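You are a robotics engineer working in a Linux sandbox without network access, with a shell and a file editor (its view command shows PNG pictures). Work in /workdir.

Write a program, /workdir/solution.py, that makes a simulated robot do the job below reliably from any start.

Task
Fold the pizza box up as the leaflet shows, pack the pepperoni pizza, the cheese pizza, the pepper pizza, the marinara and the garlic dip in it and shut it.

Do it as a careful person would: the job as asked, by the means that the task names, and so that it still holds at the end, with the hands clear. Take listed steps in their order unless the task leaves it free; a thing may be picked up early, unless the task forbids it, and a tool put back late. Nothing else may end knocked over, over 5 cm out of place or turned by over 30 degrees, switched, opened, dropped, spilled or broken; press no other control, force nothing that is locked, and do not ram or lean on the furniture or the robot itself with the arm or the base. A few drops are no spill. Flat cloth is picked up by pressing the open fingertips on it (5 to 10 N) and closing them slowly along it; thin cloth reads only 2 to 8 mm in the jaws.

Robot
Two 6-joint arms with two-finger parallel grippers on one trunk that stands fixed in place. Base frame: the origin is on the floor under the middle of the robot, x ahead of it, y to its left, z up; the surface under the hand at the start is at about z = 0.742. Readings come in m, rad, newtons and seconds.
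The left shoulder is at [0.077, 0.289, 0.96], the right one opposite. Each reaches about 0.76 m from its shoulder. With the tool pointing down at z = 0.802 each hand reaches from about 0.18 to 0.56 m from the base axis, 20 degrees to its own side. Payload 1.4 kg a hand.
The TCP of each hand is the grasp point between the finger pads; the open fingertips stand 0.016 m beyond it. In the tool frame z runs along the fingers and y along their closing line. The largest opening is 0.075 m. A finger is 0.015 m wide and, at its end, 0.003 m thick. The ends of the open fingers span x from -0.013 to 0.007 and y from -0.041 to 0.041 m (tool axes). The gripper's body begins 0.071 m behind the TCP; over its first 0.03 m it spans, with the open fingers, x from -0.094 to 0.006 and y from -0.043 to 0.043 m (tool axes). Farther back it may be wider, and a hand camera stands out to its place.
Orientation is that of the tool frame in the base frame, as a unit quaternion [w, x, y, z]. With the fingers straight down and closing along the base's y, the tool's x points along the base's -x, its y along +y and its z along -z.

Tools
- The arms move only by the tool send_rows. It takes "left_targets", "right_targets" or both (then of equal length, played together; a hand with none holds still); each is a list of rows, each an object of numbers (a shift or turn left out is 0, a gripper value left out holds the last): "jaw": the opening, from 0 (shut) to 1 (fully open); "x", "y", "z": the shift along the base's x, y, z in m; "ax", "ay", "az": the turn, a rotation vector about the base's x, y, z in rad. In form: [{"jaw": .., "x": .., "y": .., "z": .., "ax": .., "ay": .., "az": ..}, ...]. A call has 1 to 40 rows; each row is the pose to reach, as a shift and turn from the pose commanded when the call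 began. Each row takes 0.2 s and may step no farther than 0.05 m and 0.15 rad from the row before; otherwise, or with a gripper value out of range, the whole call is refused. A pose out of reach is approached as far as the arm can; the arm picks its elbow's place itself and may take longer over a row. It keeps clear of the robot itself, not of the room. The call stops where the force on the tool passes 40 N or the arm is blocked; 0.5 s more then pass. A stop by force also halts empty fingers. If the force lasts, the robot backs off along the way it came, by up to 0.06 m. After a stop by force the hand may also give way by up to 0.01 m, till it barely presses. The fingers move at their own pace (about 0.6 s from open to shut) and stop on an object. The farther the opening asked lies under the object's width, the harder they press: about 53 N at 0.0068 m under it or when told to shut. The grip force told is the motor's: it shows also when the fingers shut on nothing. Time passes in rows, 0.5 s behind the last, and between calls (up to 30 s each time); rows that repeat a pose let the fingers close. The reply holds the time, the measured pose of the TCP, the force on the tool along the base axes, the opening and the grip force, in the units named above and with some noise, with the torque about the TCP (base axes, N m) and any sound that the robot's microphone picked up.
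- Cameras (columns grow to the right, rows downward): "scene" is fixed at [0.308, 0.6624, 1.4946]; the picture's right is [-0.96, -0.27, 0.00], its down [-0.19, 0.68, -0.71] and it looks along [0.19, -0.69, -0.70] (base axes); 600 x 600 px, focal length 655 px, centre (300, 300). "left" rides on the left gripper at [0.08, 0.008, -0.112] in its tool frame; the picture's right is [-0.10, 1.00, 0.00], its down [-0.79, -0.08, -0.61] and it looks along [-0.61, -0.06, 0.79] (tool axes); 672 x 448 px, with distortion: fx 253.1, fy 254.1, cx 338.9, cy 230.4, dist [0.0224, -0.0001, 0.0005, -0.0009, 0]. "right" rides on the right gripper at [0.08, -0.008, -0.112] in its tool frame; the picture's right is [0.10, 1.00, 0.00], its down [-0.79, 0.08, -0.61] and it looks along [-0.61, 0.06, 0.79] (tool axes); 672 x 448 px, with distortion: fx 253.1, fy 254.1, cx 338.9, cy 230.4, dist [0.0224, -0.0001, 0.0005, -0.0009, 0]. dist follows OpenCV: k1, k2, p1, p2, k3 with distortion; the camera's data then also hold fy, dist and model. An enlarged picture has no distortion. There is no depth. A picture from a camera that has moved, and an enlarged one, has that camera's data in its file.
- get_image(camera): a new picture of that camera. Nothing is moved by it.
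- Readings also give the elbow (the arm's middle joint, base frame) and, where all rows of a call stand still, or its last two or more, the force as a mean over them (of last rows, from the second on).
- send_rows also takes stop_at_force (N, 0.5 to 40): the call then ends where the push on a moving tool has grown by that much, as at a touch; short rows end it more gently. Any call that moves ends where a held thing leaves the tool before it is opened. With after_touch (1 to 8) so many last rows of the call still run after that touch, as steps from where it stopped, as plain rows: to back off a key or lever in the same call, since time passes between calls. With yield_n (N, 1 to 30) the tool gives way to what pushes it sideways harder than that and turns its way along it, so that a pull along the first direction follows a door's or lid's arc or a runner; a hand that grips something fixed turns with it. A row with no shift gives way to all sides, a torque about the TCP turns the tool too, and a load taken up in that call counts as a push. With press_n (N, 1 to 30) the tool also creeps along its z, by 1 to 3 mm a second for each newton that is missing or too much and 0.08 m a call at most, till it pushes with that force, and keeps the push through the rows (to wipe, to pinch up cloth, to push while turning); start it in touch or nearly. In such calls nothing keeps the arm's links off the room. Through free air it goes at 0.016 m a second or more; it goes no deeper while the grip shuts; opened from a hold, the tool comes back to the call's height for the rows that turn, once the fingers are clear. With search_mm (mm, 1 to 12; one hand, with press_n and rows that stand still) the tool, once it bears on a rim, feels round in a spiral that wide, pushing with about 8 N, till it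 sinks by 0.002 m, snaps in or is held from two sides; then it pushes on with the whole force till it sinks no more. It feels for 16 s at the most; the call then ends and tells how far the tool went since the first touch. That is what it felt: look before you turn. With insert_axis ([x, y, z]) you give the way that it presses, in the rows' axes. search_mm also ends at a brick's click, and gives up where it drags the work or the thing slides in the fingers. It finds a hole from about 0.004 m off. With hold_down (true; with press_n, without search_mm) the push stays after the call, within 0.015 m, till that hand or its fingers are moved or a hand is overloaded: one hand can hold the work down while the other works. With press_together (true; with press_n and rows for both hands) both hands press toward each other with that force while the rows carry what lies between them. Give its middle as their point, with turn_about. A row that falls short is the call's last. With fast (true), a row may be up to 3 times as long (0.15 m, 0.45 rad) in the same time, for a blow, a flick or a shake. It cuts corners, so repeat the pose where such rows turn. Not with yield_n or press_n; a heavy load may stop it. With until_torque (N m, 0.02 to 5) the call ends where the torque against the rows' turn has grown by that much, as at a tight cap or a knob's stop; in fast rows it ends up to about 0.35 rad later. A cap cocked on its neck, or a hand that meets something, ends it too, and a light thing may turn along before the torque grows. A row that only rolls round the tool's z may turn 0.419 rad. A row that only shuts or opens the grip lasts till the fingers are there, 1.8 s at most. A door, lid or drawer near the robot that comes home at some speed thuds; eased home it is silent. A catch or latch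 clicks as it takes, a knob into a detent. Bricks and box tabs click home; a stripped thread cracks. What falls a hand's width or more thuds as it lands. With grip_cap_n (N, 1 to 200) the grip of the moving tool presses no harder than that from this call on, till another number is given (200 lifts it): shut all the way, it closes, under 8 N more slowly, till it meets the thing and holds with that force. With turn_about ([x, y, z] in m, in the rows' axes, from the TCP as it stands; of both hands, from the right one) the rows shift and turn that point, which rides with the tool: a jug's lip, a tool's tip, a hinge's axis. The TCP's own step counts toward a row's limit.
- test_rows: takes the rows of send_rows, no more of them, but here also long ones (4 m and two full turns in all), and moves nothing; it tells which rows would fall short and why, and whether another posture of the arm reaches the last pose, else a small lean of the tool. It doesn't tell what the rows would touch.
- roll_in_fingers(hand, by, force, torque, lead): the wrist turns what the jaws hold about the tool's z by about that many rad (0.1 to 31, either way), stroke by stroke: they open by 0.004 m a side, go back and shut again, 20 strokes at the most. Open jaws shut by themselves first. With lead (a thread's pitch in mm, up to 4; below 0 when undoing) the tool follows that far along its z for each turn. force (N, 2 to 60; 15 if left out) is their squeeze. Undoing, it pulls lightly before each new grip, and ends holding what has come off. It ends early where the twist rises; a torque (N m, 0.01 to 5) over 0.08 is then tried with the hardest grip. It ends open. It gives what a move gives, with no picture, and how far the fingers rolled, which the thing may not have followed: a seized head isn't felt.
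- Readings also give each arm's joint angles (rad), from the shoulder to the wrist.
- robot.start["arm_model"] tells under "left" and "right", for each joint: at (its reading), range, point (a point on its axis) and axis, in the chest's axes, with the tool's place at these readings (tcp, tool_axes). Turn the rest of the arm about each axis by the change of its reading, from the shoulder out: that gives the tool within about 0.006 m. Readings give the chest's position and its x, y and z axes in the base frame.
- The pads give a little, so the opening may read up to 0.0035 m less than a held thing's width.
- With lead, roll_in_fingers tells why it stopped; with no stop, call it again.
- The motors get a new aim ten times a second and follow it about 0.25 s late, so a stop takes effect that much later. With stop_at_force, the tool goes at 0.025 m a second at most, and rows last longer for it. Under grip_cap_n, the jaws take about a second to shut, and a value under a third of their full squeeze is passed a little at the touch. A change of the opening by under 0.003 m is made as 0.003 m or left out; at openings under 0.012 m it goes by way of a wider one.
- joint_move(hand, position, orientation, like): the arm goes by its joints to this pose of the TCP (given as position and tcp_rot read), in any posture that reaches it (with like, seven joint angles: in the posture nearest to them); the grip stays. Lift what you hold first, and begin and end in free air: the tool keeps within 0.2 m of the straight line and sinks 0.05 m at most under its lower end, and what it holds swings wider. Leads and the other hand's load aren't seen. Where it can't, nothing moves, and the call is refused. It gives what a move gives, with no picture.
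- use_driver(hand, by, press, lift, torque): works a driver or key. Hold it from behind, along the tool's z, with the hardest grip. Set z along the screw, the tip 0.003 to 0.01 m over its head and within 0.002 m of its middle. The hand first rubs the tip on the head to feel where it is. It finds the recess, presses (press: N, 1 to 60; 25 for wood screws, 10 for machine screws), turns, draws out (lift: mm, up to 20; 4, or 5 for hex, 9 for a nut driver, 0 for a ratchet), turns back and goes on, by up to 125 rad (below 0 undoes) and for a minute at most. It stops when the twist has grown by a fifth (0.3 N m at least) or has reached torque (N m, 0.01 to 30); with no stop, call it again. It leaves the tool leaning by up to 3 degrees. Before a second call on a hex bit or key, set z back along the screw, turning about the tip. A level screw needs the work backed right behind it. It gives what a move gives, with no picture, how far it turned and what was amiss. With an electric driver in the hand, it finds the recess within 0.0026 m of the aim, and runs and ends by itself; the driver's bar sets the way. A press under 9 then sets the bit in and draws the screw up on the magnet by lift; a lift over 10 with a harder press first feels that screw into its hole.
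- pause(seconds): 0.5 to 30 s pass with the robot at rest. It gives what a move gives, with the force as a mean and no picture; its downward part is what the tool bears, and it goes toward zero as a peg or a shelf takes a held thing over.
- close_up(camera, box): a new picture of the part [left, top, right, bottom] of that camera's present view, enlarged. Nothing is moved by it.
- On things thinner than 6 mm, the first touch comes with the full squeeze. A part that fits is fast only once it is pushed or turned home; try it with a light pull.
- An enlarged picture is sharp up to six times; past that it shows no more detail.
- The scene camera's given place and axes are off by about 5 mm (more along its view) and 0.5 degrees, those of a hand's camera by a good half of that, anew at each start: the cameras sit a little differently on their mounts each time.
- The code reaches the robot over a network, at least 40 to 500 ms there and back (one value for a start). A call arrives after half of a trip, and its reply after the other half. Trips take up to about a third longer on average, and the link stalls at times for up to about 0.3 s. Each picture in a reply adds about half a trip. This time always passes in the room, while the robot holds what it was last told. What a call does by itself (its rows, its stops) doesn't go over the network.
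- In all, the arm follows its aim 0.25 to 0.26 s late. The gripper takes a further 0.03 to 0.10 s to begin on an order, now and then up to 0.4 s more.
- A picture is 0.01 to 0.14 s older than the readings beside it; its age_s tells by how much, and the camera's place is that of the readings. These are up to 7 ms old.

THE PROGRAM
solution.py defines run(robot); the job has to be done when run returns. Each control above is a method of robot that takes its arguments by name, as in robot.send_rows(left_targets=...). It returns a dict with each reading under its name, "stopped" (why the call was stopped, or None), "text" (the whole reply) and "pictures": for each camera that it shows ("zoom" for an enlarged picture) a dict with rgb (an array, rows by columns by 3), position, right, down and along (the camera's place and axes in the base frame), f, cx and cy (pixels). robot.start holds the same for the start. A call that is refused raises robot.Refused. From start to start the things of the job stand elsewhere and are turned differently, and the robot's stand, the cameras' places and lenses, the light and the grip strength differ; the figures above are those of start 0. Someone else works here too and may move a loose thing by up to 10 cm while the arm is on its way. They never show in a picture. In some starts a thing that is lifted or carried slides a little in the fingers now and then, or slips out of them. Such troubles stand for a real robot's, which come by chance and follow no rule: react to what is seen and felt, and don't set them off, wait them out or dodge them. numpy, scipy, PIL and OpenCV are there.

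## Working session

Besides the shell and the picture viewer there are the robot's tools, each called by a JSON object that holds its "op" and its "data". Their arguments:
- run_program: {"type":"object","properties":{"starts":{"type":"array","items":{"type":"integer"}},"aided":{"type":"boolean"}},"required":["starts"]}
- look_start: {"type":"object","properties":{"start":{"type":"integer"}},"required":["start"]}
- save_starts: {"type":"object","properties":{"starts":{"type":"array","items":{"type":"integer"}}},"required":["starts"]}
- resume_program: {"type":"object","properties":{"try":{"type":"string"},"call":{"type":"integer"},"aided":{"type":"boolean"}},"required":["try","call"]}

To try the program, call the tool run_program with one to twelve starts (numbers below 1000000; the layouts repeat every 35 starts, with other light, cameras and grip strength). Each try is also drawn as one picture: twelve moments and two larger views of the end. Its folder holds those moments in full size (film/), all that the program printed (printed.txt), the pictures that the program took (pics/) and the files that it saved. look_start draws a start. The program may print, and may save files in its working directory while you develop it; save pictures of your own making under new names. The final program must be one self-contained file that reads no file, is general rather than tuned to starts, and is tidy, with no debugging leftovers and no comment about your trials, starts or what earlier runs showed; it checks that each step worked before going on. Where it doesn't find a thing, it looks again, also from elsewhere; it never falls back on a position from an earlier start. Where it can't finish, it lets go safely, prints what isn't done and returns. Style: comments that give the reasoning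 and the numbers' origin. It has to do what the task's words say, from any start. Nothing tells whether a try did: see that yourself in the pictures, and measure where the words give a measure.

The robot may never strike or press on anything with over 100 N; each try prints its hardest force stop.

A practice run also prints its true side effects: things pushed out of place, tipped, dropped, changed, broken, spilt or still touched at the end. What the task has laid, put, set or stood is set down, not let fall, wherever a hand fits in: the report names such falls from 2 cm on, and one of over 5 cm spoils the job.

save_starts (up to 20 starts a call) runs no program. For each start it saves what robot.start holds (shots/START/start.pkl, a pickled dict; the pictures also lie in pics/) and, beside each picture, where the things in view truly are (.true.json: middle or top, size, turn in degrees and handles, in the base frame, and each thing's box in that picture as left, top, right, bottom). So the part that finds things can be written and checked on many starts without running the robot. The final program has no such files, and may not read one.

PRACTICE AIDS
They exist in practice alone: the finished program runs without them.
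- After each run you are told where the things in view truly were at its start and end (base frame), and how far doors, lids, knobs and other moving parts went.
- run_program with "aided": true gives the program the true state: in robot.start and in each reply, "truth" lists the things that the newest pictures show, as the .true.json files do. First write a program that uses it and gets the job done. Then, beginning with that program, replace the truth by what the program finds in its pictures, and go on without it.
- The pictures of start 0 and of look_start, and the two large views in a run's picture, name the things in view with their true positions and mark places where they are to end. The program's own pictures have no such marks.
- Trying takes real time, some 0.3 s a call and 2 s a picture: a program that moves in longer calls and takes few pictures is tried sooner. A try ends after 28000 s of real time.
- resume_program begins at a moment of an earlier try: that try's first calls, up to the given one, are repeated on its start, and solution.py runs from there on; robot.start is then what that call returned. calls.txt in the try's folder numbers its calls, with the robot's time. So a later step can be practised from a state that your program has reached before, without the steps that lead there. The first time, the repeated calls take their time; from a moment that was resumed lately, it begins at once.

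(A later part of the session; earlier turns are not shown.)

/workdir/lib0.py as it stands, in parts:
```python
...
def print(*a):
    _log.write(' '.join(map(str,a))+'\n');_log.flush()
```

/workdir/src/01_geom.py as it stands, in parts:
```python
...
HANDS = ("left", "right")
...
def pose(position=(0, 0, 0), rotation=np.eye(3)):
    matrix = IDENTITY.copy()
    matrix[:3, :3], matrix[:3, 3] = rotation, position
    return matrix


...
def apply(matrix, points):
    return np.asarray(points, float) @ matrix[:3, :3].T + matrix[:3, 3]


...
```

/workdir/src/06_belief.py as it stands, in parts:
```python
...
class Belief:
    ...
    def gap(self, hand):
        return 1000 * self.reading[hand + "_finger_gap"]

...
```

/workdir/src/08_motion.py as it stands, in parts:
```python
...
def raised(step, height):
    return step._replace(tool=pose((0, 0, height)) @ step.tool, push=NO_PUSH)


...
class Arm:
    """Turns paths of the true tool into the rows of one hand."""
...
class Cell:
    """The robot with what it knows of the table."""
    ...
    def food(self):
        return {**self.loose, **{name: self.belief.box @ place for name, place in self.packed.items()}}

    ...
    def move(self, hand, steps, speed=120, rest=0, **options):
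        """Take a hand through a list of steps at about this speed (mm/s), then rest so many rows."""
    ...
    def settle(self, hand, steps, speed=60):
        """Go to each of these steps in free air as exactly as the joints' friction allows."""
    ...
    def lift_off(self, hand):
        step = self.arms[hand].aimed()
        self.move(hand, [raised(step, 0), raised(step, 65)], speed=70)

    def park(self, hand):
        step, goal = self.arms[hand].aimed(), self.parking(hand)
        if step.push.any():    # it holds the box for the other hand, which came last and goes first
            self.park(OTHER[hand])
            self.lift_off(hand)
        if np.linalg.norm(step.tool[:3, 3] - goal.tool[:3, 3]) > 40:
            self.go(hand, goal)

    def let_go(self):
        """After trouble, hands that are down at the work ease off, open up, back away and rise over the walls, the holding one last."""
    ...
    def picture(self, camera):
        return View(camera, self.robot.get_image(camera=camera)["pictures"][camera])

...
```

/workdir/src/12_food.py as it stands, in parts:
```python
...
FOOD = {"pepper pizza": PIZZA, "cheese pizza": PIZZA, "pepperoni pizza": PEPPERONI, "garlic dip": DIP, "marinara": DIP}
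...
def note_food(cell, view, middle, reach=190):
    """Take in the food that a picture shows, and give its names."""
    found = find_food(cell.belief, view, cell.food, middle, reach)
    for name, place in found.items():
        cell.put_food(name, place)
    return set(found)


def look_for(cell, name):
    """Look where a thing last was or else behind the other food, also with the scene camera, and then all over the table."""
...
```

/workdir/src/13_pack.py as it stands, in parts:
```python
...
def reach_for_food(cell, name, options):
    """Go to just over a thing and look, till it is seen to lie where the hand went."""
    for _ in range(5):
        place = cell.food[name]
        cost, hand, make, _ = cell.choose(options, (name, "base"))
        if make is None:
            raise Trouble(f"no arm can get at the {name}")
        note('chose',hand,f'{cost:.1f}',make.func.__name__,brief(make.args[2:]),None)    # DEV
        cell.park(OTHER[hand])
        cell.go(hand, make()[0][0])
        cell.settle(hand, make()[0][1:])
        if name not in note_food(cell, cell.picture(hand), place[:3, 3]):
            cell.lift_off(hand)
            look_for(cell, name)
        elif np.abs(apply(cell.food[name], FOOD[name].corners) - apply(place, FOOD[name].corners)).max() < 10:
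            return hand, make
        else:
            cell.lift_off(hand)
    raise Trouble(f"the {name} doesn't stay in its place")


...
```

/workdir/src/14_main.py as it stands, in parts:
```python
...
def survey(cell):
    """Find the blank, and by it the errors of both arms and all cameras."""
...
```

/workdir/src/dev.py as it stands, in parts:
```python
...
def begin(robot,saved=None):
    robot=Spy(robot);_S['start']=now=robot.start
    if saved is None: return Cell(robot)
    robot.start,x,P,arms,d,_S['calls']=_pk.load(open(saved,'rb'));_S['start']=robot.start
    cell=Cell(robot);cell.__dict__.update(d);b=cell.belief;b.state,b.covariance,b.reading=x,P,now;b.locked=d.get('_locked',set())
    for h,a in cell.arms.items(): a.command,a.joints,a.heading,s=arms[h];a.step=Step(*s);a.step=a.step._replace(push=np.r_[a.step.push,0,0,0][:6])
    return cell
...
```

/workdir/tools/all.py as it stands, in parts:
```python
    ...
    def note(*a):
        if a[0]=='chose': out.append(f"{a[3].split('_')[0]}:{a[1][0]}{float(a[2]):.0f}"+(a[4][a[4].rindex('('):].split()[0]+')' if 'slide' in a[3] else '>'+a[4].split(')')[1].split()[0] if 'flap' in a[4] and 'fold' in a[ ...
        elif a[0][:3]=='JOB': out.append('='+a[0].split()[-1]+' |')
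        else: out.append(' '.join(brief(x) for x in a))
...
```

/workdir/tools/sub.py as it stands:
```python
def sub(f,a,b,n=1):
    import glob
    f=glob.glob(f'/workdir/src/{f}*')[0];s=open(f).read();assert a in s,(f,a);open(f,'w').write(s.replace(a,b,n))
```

```bash
cd /workdir
python3 - <<'E'
exec(open('tools/sub.py').read())
sub('13','''    """Go to just over a thing and look, till it is seen to lie where the hand went."""
    for _ in range(5):''','''    """Go to just over a thing and look, till it is seen to lie where the hand went.

    Glare or the box may hide it from there; then it will do that a look from elsewhere has shown it unmoved.
    """
    def lies_at(place):
        return np.abs(apply(cell.food[name], FOOD[name].corners) - apply(place, FOOD[name].corners)).max() < 10

    unmoved = False
    for _ in range(5):''')
sub('13','''        if name not in note_food(cell, cell.picture(hand), place[:3, 3]):
            cell.lift_off(hand)
            look_for(cell, name)
        elif np.abs(apply(cell.food[name], FOOD[name].corners) - apply(place, FOOD[name].corners)).max() < 10:
            return hand, make
        else:
            cell.lift_off(hand)
''','''        seen = name in note_food(cell, cell.picture(hand), place[:3, 3])
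        if lies_at(place) if seen else unmoved:
            return hand, make
        cell.lift_off(hand)
        if not seen:
            look_for(cell, name)
        unmoved = lies_at(place)
''')
E
cat > exp_grip.py <<'E'
_rows=Arm.rows
def rows(self,steps):
    r,c=_rows(self,steps)
    if _S.get('omit'):
        for x in r: del x['jaw']
    return r,c
Arm.rows=rows
_call=Cell.call
def call(self,c,**k):
    t=self.belief.reading['time'];r=_call(self,c,**k)
    if 'out' in _S and self.last_moved: _S['out'].append('%.1f/%.1f%s(%.1f)'%(r[self.last_moved+'_finger_gap']*1000,r[self.last_moved+'_finger_force'],'S'+r['stopped'][7:10] if r['stopped'] else '',r['time']-t))
    return r
Cell.call=call
@guarded
def run(robot):
    cell=begin(robot);survey(cell)
    for name in ("pepper pizza","cheese pizza","pepperoni pizza"):
        n=0
        while n<48:
            try:
                look_for(cell,name)
                options=[(abs(s-25),partial(pack_path,cell,name,t,s,0)) for t in (0,180) for s in (15,25,35,45)]
                options=[(d,partial(lambda m,*a:m()[:2],m,0,m.args[2:])) for d,m in options]
                hand,make=reach_for_food(cell,name,options)
                near,(around,held)=make()
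                cell.settle(hand,near[1:]);cell.move(hand,[around],speed=50,rest=1)
                while n<48:
                    p='BABCBD'[n%6];n+=1;out=_S['out']=[]
                    cell.move(hand,[held],rest=10,grip_cap_n=1.8 if p=='D' else 2.5)
                    h=held;gap=cell.belief.gap(hand)
                    if gap<25: cell.move(hand,[around,raised(around,60)],rest=3);break
                    if p=='B': h=held._replace(squeeze=False,gap=gap-.5);cell.arms[hand].step=h
                    up=raised(h,45);side=up._replace(tool=pose((-12,0,10))@up.tool)
                    _S['omit']=p=='C'
                    cell.move(hand,[up,side,up,side,up,side,up],speed=60,rest=1)
                    if cell.belief.gap(hand)>25: cell.move(hand,[h],speed=80,rest=1)
                    _S['omit']=0
                    if cell.belief.gap(hand)<25:
                        note('CYC',name[:7].strip(),p,*out,'DROP');cell.move(hand,[raised(around,60)],rest=3);break
                    cell.move(hand,[around._replace(gap=60+n*7%6)],rest=3)
                    note('CYC',name[:7].strip(),p,*out[:-1])
                else: cell.lift_off(hand)
            except Trouble as e:
                _S['omit']=0;note('no',e);cell.let_go();break
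    for h in HANDS: cell.park(h)
E
./mk exp_grip.py
```

```text
(no output)
```

{"op": "run_program", "data": {"starts": [36,45,83,87], "aided": true}}

```text
start 36: the program ran to its end; ended at 1893 s after 700 calls; force stops 0; side effects: pepper pizza was let fall 4 cm into its place; picture: runs/092_start36/film.png
truly, at the start (base frame, m): pizza box middle [0.388, -0.152, 0.75], turned -93.0 degrees; pepperoni pizza middle [0.556, 0.12, 0.766], turned -90.0 degrees; pizza box inside top [0.389, -0.152, 0.751], turned -93.0 degrees; cheese pizza middle [0.482, 0.121, 0.766], turned -88.0 degrees; pepper pizza middle [0.408, 0.122, 0.766], turned -91.0 degrees; marinara middle [0.337, 0.164, 0.767], turned -91.0 degrees; garlic dip middle [0.335, 0.084, 0.767], turned -91.0 degrees; pizza box front wall middle [0.287, -0.147, 0.75], turned to -0.0 degrees (shut 90.0, open 0.0); pizza box wall top middle [0.259, -0.146, 0.75], turned to -0.0 degrees (shut 90.0, open 0.0); pizza box left front ear middle [0.291, -0.031, 0.75], turned to -0.0 degrees (shut 90.0, open 0.0); pizza box inner wall middle [0.231, -0.144, 0.75], turned to 0.0 degrees (shut 90.0, open 0.0); pizza box left side middle [0.394, -0.036, 0.75], turned to 0.0 degrees (shut 90.0, open 0.0); pizza box right front ear middle [0.28, -0.263, 0.75], turned to -0.0 degrees (shut 90.0, open 0.0); pizza box right side middle [0.382, -0.268, 0.75], turned to 0.0 degrees (shut 90.0, open 0.0); pizza box back wall middle [0.489, -0.157, 0.75], turned to -0.0 degrees (shut 90.0, open 0.0); pizza box left back ear middle [0.494, -0.041, 0.75], turned to 0.0 degrees (shut 90.0, open 0.0)
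truly, at the end (base frame, m): pizza box middle [0.388, -0.152, 0.75], turned -93.0 degrees; pepperoni pizza middle [0.549, 0.111, 0.766], turned -91.0 degrees; pizza box inside top [0.389, -0.152, 0.751], turned -93.0 degrees; cheese pizza middle [0.461, 0.1, 0.766], turned -90.0 degrees; pepper pizza middle [0.389, 0.11, 0.765], turned -93.0 degrees; marinara middle [0.34, 0.163, 0.767], turned -91.0 degrees; garlic dip middle [0.338, 0.083, 0.767], turned -91.0 degrees; folded orange t-shirt middle [0.308, -0.399, 0.779], turned -90.0 degrees; orange t-shirt middle [0.348, 0.368, 0.775], its own corners (two of the hem, then the upper outer ends) [[0.37, 0.313, 0.754], [0.324, 0.339, 0.75], [0.382, 0.377, 0.749], [0.202, 0.369, 0.755]], the middle of its top edge [0.31, 0.409, 0.75], 20% lying open; folded orange t-shirt middle [0.306, -0.407, 0.759], turned -92.0 degrees; pizza box right side middle [0.382, -0.268, 0.75], turned to 0.0 degrees (shut 90.0, open 0.0); pizza box right front ear middle [0.28, -0.263, 0.75], turned to -0.0 degrees (shut 90.0, open 0.0); pizza box right back ear middle [0.483, -0.273, 0.75], turned to 0.0 degrees (shut 90.0, open 0.0); prize tray middle [0.527, -0.395, 0.763], turned -91.0 degrees; crayons middle [0.545, 0.355, 0.758], turned -85.0 degrees; pizza box front wall middle [0.287, -0.147, 0.75], turned to -0.0 degrees (shut 90.0, open 0.0)
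truly, parts that move: pizza box front wall turns from 90 (shut) to 0 (open) degrees: -0 at the start, -0 to -0 on the way, -0 at the end; pizza box wall top turns from 90 (shut) to 0 (open) degrees: -0 at the start, -0 to -0 on the way, -0 at the end; pizza box left front ear turns from 90 (shut) to 0 (open) degrees: -0 at the start, -0 to -0 on the way, -0 at the end; pizza box inner wall turns from 90 (shut) to 0 (open) degrees: 0 at the start, 0 to 0 on the way, 0 at the end; pizza box left side turns from 90 (shut) to 0 (open) degrees: 0 at the start, 0 to 0 on the way, 0 at the end; pizza box right front ear turns from 90 (shut) to 0 (open) degrees: -0 at the start, -0 to -0 on the way, -0 at the end; pizza box right side turns from 90 (shut) to 0 (open) degrees: 0 at the start, 0 to 0 on the way, 0 at the end; pizza box back wall turns from 90 (shut) to 0 (open) degrees: -0 at the start, -0 to -0 on the way, -0 at the end

start 45: the program ran to its end; ended at 1313 s after 464 calls; force stops 0; side effects: none; picture: runs/092_start45/film.png
truly, at the start (base frame, m): pizza box middle [0.381, -0.158, 0.748], turned -94.0 degrees; pepperoni pizza middle [0.582, 0.08, 0.764], turned -96.0 degrees; pizza box inside top [0.383, -0.158, 0.749], turned -94.0 degrees; cheese pizza middle [0.509, 0.088, 0.764], turned -94.0 degrees; pepper pizza middle [0.435, 0.096, 0.764], turned -97.0 degrees; marinara middle [0.368, 0.144, 0.765], turned -96.0 degrees; garlic dip middle [0.359, 0.065, 0.765], turned -96.0 degrees; pizza box front wall middle [0.28, -0.152, 0.748], turned to -0.0 degrees (shut 90.0, open 0.0); pizza box left front ear middle [0.286, -0.036, 0.748], turned to -0.0 degrees (shut 90.0, open 0.0); pizza box wall top middle [0.252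, -0.15, 0.748], turned to -0.0 degrees (shut 90.0, open 0.0); pizza box left side middle [0.388, -0.042, 0.748], turned to 0.0 degrees (shut 90.0, open 0.0); pizza box inner wall middle [0.225, -0.148, 0.748], turned to 0.0 degrees (shut 90.0, open 0.0); pizza box back wall middle [0.482, -0.165, 0.748], turned to -0.0 degrees (shut 90.0, open 0.0); pizza box right front ear middle [0.271, -0.268, 0.748], turned to -0.0 degrees (shut 90.0, open 0.0); pizza box left back ear middle [0.489, -0.049, 0.748], turned to 0.0 degrees (shut 90.0, open 0.0); pizza box right side middle [0.374, -0.274, 0.748], turned to 0.0 degrees (shut 90.0, open 0.0)
truly, at the end (base frame, m): pizza box middle [0.381, -0.158, 0.748], turned -94.0 degrees; pepperoni pizza middle [0.584, 0.079, 0.764], turned -96.0 degrees; pizza box inside top [0.383, -0.158, 0.749], turned -94.0 degrees; cheese pizza middle [0.498, 0.076, 0.764], turned -94.0 degrees; pepper pizza middle [0.425, 0.094, 0.764], turned -98.0 degrees; marinara middle [0.37, 0.144, 0.765], turned -96.0 degrees; garlic dip middle [0.361, 0.064, 0.765], turned -97.0 degrees; folded orange t-shirt middle [0.286, -0.413, 0.777], turned -95.0 degrees; orange t-shirt middle [0.399, 0.347, 0.773], its own corners (two of the hem, then the upper outer ends) [[0.416, 0.289, 0.752], [0.373, 0.32, 0.748], [0.434, 0.352, 0.747], [0.254, 0.362, 0.754]], the middle of its top edge [0.366, 0.391, 0.748], 20% lying open; folded orange t-shirt middle [0.283, -0.421, 0.757], turned -98.0 degrees; pizza box right side middle [0.374, -0.274, 0.748], turned to 0.0 degrees (shut 90.0, open 0.0); pizza box right front ear middle [0.271, -0.268, 0.748], turned to -0.0 degrees (shut 90.0, open 0.0); pizza box right back ear middle [0.474, -0.28, 0.748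], turned to 0.0 degrees (shut 90.0, open 0.0); prize tray middle [0.504, -0.43, 0.761], turned -96.0 degrees; pizza box front wall middle [0.28, -0.152, 0.748], turned to -0.0 degrees (shut 90.0, open 0.0); pizza box wall top middle [0.252, -0.15, 0.748], turned to -0.0 degrees (shut 90.0, open 0.0)
truly, parts that move: pizza box front wall turns from 90 (shut) to 0 (open) degrees: -0 at the start, -0 to -0 on the way, -0 at the end; pizza box left front ear turns from 90 (shut) to 0 (open) degrees: -0 at the start, -0 to -0 on the way, -0 at the end; pizza box wall top turns from 90 (shut) to 0 (open) degrees: -0 at the start, -0 to -0 on the way, -0 at the end; pizza box left side turns from 90 (shut) to 0 (open) degrees: 0 at the start, 0 to 0 on the way, 0 at the end; pizza box inner wall turns from 90 (shut) to 0 (open) degrees: 0 at the start, 0 to 0 on the way, 0 at the end; pizza box back wall turns from 90 (shut) to 0 (open) degrees: -0 at the start, -0 to -0 on the way, -0 at the end; pizza box right front ear turns from 90 (shut) to 0 (open) degrees: -0 at the start, -0 to -0 on the way, -0 at the end; pizza box left back ear turns from 90 (shut) to 0 (open) degrees: 0 at the start, 0 to 0 on the way, 0 at the end

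start 83: the program ran to its end; ended at 1269 s after 450 calls; force stops 0; side effects: pz cheese broken; cheese pizza was let fall 2 cm into its place; picture: runs/092_start83/film.png
truly, at the start (base frame, m): pizza box middle [0.344, -0.1, 0.749], turned -100.0 degrees; pepperoni pizza middle [0.632, 0.144, 0.764], turned -91.0 degrees; pizza box inside top [0.345, -0.1, 0.75], turned -100.0 degrees; cheese pizza middle [0.558, 0.146, 0.764], turned -89.0 degrees; pepper pizza middle [0.484, 0.148, 0.764], turned -92.0 degrees; marinara middle [0.413, 0.19, 0.766], turned -91.0 degrees; garlic dip middle [0.411, 0.11, 0.766], turned -91.0 degrees; pizza box front wall middle [0.244, -0.082, 0.749], turned to -0.0 degrees (shut 90.0, open 0.0); pizza box wall top middle [0.217, -0.077, 0.749], turned to -0.0 degrees (shut 90.0, open 0.0); pizza box right side middle [0.323, -0.214, 0.749], turned to 0.0 degrees (shut 90.0, open 0.0); pizza box left side middle [0.364, 0.015, 0.749], turned to 0.0 degrees (shut 90.0, open 0.0); pizza box inner wall middle [0.19, -0.072, 0.749], turned to -0.0 degrees (shut 90.0, open 0.0); pizza box back wall middle [0.443, -0.118, 0.749], turned to -0.0 degrees (shut 90.0, open 0.0); pizza box right front ear middle [0.222, -0.196, 0.749], turned to -0.0 degrees (shut 90.0, open 0.0); pizza box left front ear middle [0.264, 0.033, 0.749], turned to -0.0 degrees (shut 90.0, open 0.0); pizza box right back ear middle [0.422, -0.232, 0.749], turned to 0.0 degrees (shut 90.0, open 0.0)
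truly, at the end (base frame, m): pizza box middle [0.344, -0.1, 0.749], turned -100.0 degrees; pepperoni pizza middle [0.615, 0.135, 0.764], turned -94.0 degrees; pizza box inside top [0.345, -0.1, 0.75], turned -100.0 degrees; cheese pizza middle [0.545, 0.169, 0.764], turned -93.0 degrees; pepper pizza middle [0.457, 0.139, 0.764], turned -92.0 degrees; folded orange t-shirt middle [0.381, -0.373, 0.778], turned -90.0 degrees; folded orange t-shirt middle [0.378, -0.381, 0.757], turned -93.0 degrees; orange t-shirt middle [0.426, 0.394, 0.774], its own corners (two of the hem, then the upper outer ends) [[0.448, 0.338, 0.753], [0.402, 0.365, 0.749], [0.46, 0.403, 0.748], [0.28, 0.396, 0.754]], the middle of its top edge [0.389, 0.435, 0.749], 20% lying open; pizza box right side middle [0.323, -0.214, 0.749], turned to 0.0 degrees (shut 90.0, open 0.0); pizza box right back ear middle [0.422, -0.232, 0.749], turned to 0.0 degrees (shut 90.0, open 0.0); pizza box right front ear middle [0.222, -0.196, 0.749], turned to -0.0 degrees (shut 90.0, open 0.0); pizza box right lid wing middle [0.522, -0.239, 0.749], turned to 0.0 degrees (shut 90.0, open 0.0); prize tray middle [0.6, -0.37, 0.762], turned -91.0 degrees; wooden serving board middle [0.484, 0.139, 0.751], turned -92.0 degrees; pizza box back wall middle [0.443, -0.118, 0.749], turned to -0.0 degrees (shut 90.0, open 0.0); crayons middle [0.623, 0.38, 0.757], turned -85.0 degrees
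truly, parts that move: pizza box front wall turns from 90 (shut) to 0 (open) degrees: -0 at the start, -0 to -0 on the way, -0 at the end; pizza box wall top turns from 90 (shut) to 0 (open) degrees: -0 at the start, -0 to -0 on the way, -0 at the end; pizza box right side turns from 90 (shut) to 0 (open) degrees: 0 at the start, 0 to 0 on the way, 0 at the end; pizza box left side turns from 90 (shut) to 0 (open) degrees: 0 at the start, 0 to 0 on the way, 0 at the end; pizza box inner wall turns from 90 (shut) to 0 (open) degrees: -0 at the start, -0 to -0 on the way, -0 at the end; pizza box back wall turns from 90 (shut) to 0 (open) degrees: -0 at the start, -0 to -0 on the way, -0 at the end; pizza box right front ear turns from 90 (shut) to 0 (open) degrees: -0 at the start, -0 to -0 on the way, -0 at the end; pizza box left front ear turns from 90 (shut) to 0 (open) degrees: -0 at the start, -0 to -0 on the way, -0 at the end

start 87: the program ran to its end; ended at 480 s after 186 calls; force stops 0; side effects: pz pepper broken; pepper pizza was let fall 4 cm into its place; picture: runs/092_start87/film.png
truly, at the start (base frame, m): pizza box middle [0.345, -0.076, 0.733], turned -86.0 degrees; pepperoni pizza middle [0.644, 0.162, 0.749], turned -89.0 degrees; pizza box inside top [0.347, -0.076, 0.735], turned -86.0 degrees; cheese pizza middle [0.57, 0.162, 0.749], turned -87.0 degrees; pepper pizza middle [0.496, 0.161, 0.749], turned -90.0 degrees; marinara middle [0.423, 0.2, 0.75], turned -89.0 degrees; garlic dip middle [0.424, 0.12, 0.75], turned -89.0 degrees; pizza box front wall middle [0.244, -0.084, 0.733], turned to -0.0 degrees (shut 90.0, open 0.0); pizza box right side middle [0.354, -0.192, 0.733], turned to 0.0 degrees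 (shut 90.0, open 0.0); pizza box wall top middle [0.216, -0.086, 0.733], turned to -0.0 degrees (shut 90.0, open 0.0); pizza box right front ear middle [0.252, -0.199, 0.733], turned to -0.0 degrees (shut 90.0, open 0.0); pizza box back wall middle [0.446, -0.069, 0.733], turned to -0.0 degrees (shut 90.0, open 0.0); pizza box inner wall middle [0.189, -0.088, 0.733], turned to -0.0 degrees (shut 90.0, open 0.0); pizza box left side middle [0.337, 0.04, 0.733], turned to 0.0 degrees (shut 90.0, open 0.0); pizza box left front ear middle [0.235, 0.032, 0.733], turned to -0.0 degrees (shut 90.0, open 0.0); pizza box right back ear middle [0.454, -0.184, 0.733], turned to 0.0 degrees (shut 90.0, open 0.0)
truly, at the end (base frame, m): pizza box middle [0.347, -0.081, 0.733], turned -87.0 degrees; pepperoni pizza middle [0.681, 0.157, 0.749], turned -87.0 degrees; pizza box inside top [0.348, -0.081, 0.735], turned -87.0 degrees; cheese pizza middle [0.607, 0.155, 0.749], turned -85.0 degrees; pepper pizza middle [0.479, 0.168, 0.759], turned -89.0 degrees; marinara middle [0.425, 0.196, 0.75], turned -98.0 degrees; garlic dip middle [0.44, 0.105, 0.75], turned -81.0 degrees; folded orange t-shirt middle [0.41, -0.363, 0.763], turned -88.0 degrees; orange t-shirt middle [0.429, 0.405, 0.758], its own corners (two of the hem, then the upper outer ends) [[0.453, 0.35, 0.737], [0.406, 0.376, 0.733], [0.463, 0.415, 0.733], [0.284, 0.402, 0.739]], the middle of its top edge [0.391, 0.445, 0.733], 20% lying open; folded orange t-shirt middle [0.408, -0.371, 0.742], turned -91.0 degrees; pizza box right side middle [0.353, -0.197, 0.733], turned to -0.0 degrees (shut 90.0, open 0.0); pizza box right front ear middle [0.25, -0.202, 0.733], turned to 0.0 degrees (shut 90.0, open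 0.0); pizza box right back ear middle [0.453, -0.192, 0.733], turned to 0.0 degrees (shut 90.0, open 0.0); prize tray middle [0.629, -0.353, 0.747], turned -89.0 degrees; pizza box right lid wing middle [0.552, -0.176, 0.733], turned to 0.0 degrees (shut 90.0, open 0.0); crayons middle [0.627, 0.397, 0.742], turned -83.0 degrees
truly, parts that move: pizza box front wall turns from 90 (shut) to 0 (open) degrees: -0 at the start, -0 to -0 on the way, 0 at the end; pizza box right side turns from 90 (shut) to 0 (open) degrees: 0 at the start, 0 to 0 on the way, -0 at the end; pizza box wall top turns from 90 (shut) to 0 (open) degrees: -0 at the start, -0 to -0 on the way, -0 at the end; pizza box right front ear turns from 90 (shut) to 0 (open) degrees: -0 at the start, -0 to -0 on the way, 0 at the end; pizza box back wall turns from 90 (shut) to 0 (open) degrees: -0 at the start, -0 to -0 on the way, -0 at the end; pizza box inner wall turns from 90 (shut) to 0 (open) degrees: -0 at the start, -0 to -0 on the way, -0 at the end; pizza box left side turns from 90 (shut) to 0 (open) degrees: 0 at the start, 0 to 0 on the way, -0 at the end; pizza box left front ear turns from 90 (shut) to 0 (open) degrees: -0 at the start, -0 to -0 on the way, 0 at the end
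```

```bash
cd /workdir; cat > tools/cyc.py <<'E'
import re,glob,sys,numpy as np,collections
C=collections.Counter()
for d in sorted(glob.glob(f'/workdir/runs/{sys.argv[1]}_*')):
    L=[l.split() for l in open(d+'/log.txt') if l.startswith('CYC')]
    print(d[-11:],len(L));W={}
    for i,l in enumerate(L):
        r=[tuple(map(float,re.match(r'([\d.]+)/([\d.]+)',x).groups())) for x in l[3:] if '/' in x]
        C[l[2]]+=1;w=r[0][0]+r[0][1]/1.15
        odd=l[-1]=='DROP' or any(f>7 for g,f in r) or np.ptp([g for g,f in r])>2 or 'S' in ''.join(l[3:])
        C[l[2]+'drop']+=l[-1]=='DROP'
        W.setdefault(l[1],[]).append(w)
        if odd: print('  ',i,*l[1:])
    for k,w in W.items(): print('   w',k,np.round([np.median(w[i:i+6]) for i in range(0,len(w),6)],1))
print(sorted(C.items()))
E
python3 tools/cyc.py 092
```

```text
092_start36 140
   2 pepper B 38.4/1.8(4.2) 39.0/0.0(4.5) 36.6/1.6(1.9)
   46 cheese A 39.3/1.6(4.2) 2.0/0.2S in(2.8) 0.0/45.9(2.8) DROP
   69 cheese A 36.1/4.1(4.2) 6.7/0.1S in(3.3) 0.0/4.4(2.4) DROP
   73 cheese D 36.9/3.5(4.4) 17.3/0.0S in(2.6) 0.0/46.2(2.6) DROP
   79 cheese D 41.5/2.1(4.4) 41.4/2.3(4.0) 36.3/4.2(2.0)
   101 peppero C 38.7/1.8(4.5) 10.4/0.1S in(3.3) 0.0/25.5(2.4) DROP
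   113 peppero C 36.3/4.8(4.4) 32.1/7.1(4.8) 32.7/6.6(1.9)
   125 peppero C 36.3/2.1(4.2) 8.1/0.0S in(3.2) 0.1/0.1(2.6) DROP
   127 peppero D 38.0/2.5(4.6) 34.3/3.7(4.0) 34.2/3.1(1.4)
   131 peppero C 36.9/1.8(4.4) 33.5/5.1(4.0) 33.4/5.0(1.4)
   w pepper [40.2 39.8 40.  39.7 40.1 39.9 39.9 39.9]
   w cheese [40.1 40.2 39.9 40.1 39.9 40.2 40.  40.3]
   w peppero [40.2 40.3 40.2 40.2 37.9 38.  38.2 37.6]
092_start45 94
   44 pepper C 39.2/2.0(4.3) 36.0/4.8(4.1) 36.0/4.7(1.5)
   57 cheese B 37.1/3.7(4.7) 37.1/3.1(4.2) 36.4/0.6S in(1.5)
   61 cheese C 39.6/2.2(4.3) 0.0/0.1S in(4.8) 0.0/0.0(1.1) DROP
   65 cheese A 40.7/2.6(4.2) 20.5/0.0S in(2.8) 0.0/0.0(2.5) DROP
   77 cheese A 39.2/2.7(4.3) 39.2/2.3(4.1) 34.9/6.0(2.0)
   83 cheese A 40.7/2.7(4.2) 10.4/0.0S in(6.2) DROP
   w pepper [40.4 40.4 40.5 40.1 40.3 40.3 40.3 40.4]
   w cheese [40.1 40.2 39.8 40.  40.7 40.6 40.3 41.1]
092_start83 96
   8 pepper B 41.3/3.1(4.3) 41.1/2.2(4.1) 40.8/0.6S in(0.8) 41.0/0.3(1.1)
   43 pepper A 39.8/2.6(4.3) 9.8/0.1S in(2.9) 0.0/38.6(2.9) DROP
   49 cheese A 39.7/2.4(4.2) 35.2/6.0(4.1) 31.7/10.3(2.0)
   51 cheese C 38.6/2.1(4.5) 7.4/0.0S in(2.8) 0.0/0.1(3.1) DROP
   95 cheese D 38.2/1.9(4.9) 14.2/0.2S in(2.8) 0.0/3.7(2.5) DROP
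   w pepper [40.6 40.4 40.3 40.7 40.5 40.5 40.6 40.4]
   w cheese [39.  37.5 37.5 37.8 37.5 37.7 37.8 37.6]
092_start87 19
   15 pepper B 39.4/2.8(4.2) 39.4/2.0(4.0) 39.0/1.6S in(0.9) 39.0/1.2(0.9)
   w pepper [39.6 39.9 39.9 38.6]
[('A', 58), ('Adrop', 5), ('B', 179), ('Bdrop', 0), ('C', 57), ('Cdrop', 4), ('D', 55), ('Ddrop', 2)]
```

```bash
cd /workdir && grep -n "" runs/092_start87/log.txt | sed -n '/CYC/,$p' | cut -c1-190 | sed -n '1,2p;10,44p'
```

```text
16:CYC pepper B 37.8/3.8(4.4) 37.8/4.2(4.0) 37.8/3.5(1.4)
17:CYC pepper A 33.1/4.6(4.5) 34.7/5.5(4.0) 34.7/5.4(1.4)
25:CYC pepper C 36.3/4.2(4.2) 36.3/3.7(4.0) 36.3/3.6(1.3)
26:CYC pepper B 36.7/3.7(4.2) 36.7/3.3(4.0) 36.7/3.5(1.4)
27:CYC pepper D 37.8/2.2(4.2) 37.8/2.0(4.0) 37.8/2.5(1.3)
28:CYC pepper B 35.9/4.2(4.0) 35.9/3.6(4.0) 35.9/4.2(1.4)
29:CYC pepper A 36.7/3.0(4.0) 36.7/3.4(4.0) 36.7/3.3(1.4)
30:CYC pepper B 38.6/1.7(4.4) 38.6/0.1(4.0) 38.6/0.1(1.3)
31:  look 102_left q=0.51/0.65back,L,lbe/0.96  T box=(347 -81 733 y3 t0)
32:  food 102l cheese0.98d(-1 -4 2) garlic1.00 marinar1.00 pepper1.12
33:chose left 2.2 <lambda> ((0 25 0)) None
34:  food 105l cheese0.97 marinar1.12d(5 1 -2) pepper1.11d(4 -1 -2)
35:  TEXT stopped in row 2 (left hand): the held thing left the tool; the commanded pose is now the measured one
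36:CYC pepper B 39.4/2.8(4.2) 39.4/2.0(4.0) 39.0/1.6S in(0.9) 39.0/1.2(0.9)
37:CYC pepper D 38.6/1.9(4.6) 38.6/1.8(4.0) 38.6/1.6(1.4)
38:CYC pepper B 36.3/4.0(4.0) 35.5/0.1(4.0) 35.9/0.8(1.4)
39:  food 127l cheese1.10d(0 -4 1) garlic1.12 marinar1.12 pepper0.98d(3 -3 -4)
40:chose left 1.5 <lambda> ((180 25 0)) None
41:  food 130l cheese1.09d(0 -4 2) garlic1.12 pepper0.87d(3 6 -7)
42:CYC pepper B 36.3/2.7(4.4) 35.9/0.2(4.0) 35.9/0.0(1.4)
43:  look 140_left q=0.96 E dbox=[-4.7 -1.5 -3.4 -0.8] 
44:  food 140l cheese1.10 garlic1.00 marinar1.00
45:  food 142l marinar1.12
46:  food 144l cheese0.90 garlic1.07 marinar1.12
47:  food 145s garlic1.12d(6 7 2) marinar1.11d(7 4 -1)
48:  look 147_left q=0.84  
49:  food 147l marinar0.89d(6 -2 -8)
50:  food 149l garlic1.12 marinar1.12
51:  look 151_left q=0.00/0.00 LOST 
52:  food 151l cheese1.12 peppero0.92
53:  food 152s garlic1.12d(6 6 -0) marinar1.12d(7 4 -2)
54:  look 154_left q=0.75  
55:  food 154l
56:  look 156_left q=0.95 E dbox=[-1.5 -0.8 -6.  -0.8] 
57:  food 156l cheese1.12d(2 -4 -2) garlic1.12 peppero1.08d(4 -4 -3)
58:  food 158l cheese1.11 garlic1.12
59:  food 159s cheese1.10d(9 1 -2) garlic1.11d(6 6 -1) marinar1.12d(6 4 -2) peppero1.02d(9 2 -2)
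```

```bash
cd /workdir && grep "CYC\|chose" runs/092_start87/log.txt | head -12 | cut -c1-120; python3 - <<'E'
import re,glob,numpy as np
for d in sorted(glob.glob('/workdir/runs/092_*')):
    L=[l.split() for l in open(d+'/log.txt') if l.startswith('CYC')]
    R=np.array([[tuple(map(float,re.match(r'([\d.]+)/([\d.]+)',x).groups())) for x in l[3:] if '/' in x][:3] for l in L if l[2]=='B'])
    print(d[-7:],len(R),'F mean',R[:,:,1].mean(0).round(1),'F<1',(R[:,:,1]<1).sum(0),'gap',R[:,:,0].mean(0).round(1))
    print('   ',' | '.join(' '.join('%.1f/%.1f'%tuple(x) for x in r) for r in R if r[1,1]<1.2))
E
ls runs/092_start87/film
```

```text
chose left 0.0 <lambda> ((0 25 0)) None
CYC pepper B 37.8/3.8(4.4) 37.8/4.2(4.0) 37.8/3.5(1.4)
CYC pepper A 33.1/4.6(4.5) 34.7/5.5(4.0) 34.7/5.4(1.4)
CYC pepper B 38.2/1.6(4.2) 38.2/1.8(4.0) 38.2/2.1(1.4)
CYC pepper C 36.3/4.2(4.2) 36.3/3.9(4.0) 35.9/4.0(1.4)
CYC pepper B 37.4/2.5(4.6) 37.4/2.3(4.0) 37.4/2.5(1.4)
CYC pepper D 37.1/2.9(4.2) 37.1/2.8(4.0) 37.1/3.3(1.4)
CYC pepper B 35.9/4.6(4.2) 35.9/4.4(4.0) 35.9/4.6(1.4)
CYC pepper A 35.9/4.7(4.2) 35.9/4.7(4.0) 35.9/4.0(1.4)
CYC pepper B 38.2/2.3(4.2) 38.2/1.6(4.0) 38.2/2.1(1.4)
CYC pepper C 36.3/4.2(4.2) 36.3/3.7(4.0) 36.3/3.6(1.3)
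CYC pepper B 36.7/3.7(4.2) 36.7/3.3(4.0) 36.7/3.5(1.4)
start36 72 F mean [3.2 2.9 3. ] F<1 [0 4 3] gap [37.  36.9 36.9]
    36.9/3.8 35.2/0.1 35.3/0.3 | 38.1/2.5 37.7/0.1 37.8/0.8 | 38.4/1.8 39.0/0.0 36.6/1.6 | 36.6/3.7 36.2/0.1 36.2/0.4
start45 48 F mean [3.  2.9 2.7] F<1 [0 1 5] gap [37.8 37.8 37.8]
    39.2/1.9 39.6/0.0 40.0/0.5 | 38.9/1.6 38.9/1.0 38.9/0.6
start83 48 F mean [3.1 3.  3. ] F<1 [0 0 2] gap [36.5 36.4 36.4]
    
start87 11 F mean [3.1 2.1 2.3] F<1 [0 3 3] gap [37.3 37.2 37.2]
    38.6/1.7 38.6/0.1 38.6/0.1 | 36.3/4.0 35.5/0.1 35.9/0.8 | 36.3/2.7 35.9/0.2 35.9/0.0
00_0s.png
01_28s.png
02_51s.png
03_79s.png
04_105s.png
05_133s.png
06_167s.png
07_211s.png
08_265s.png
09_334s.png
10_397s.png
11_480s.png
```

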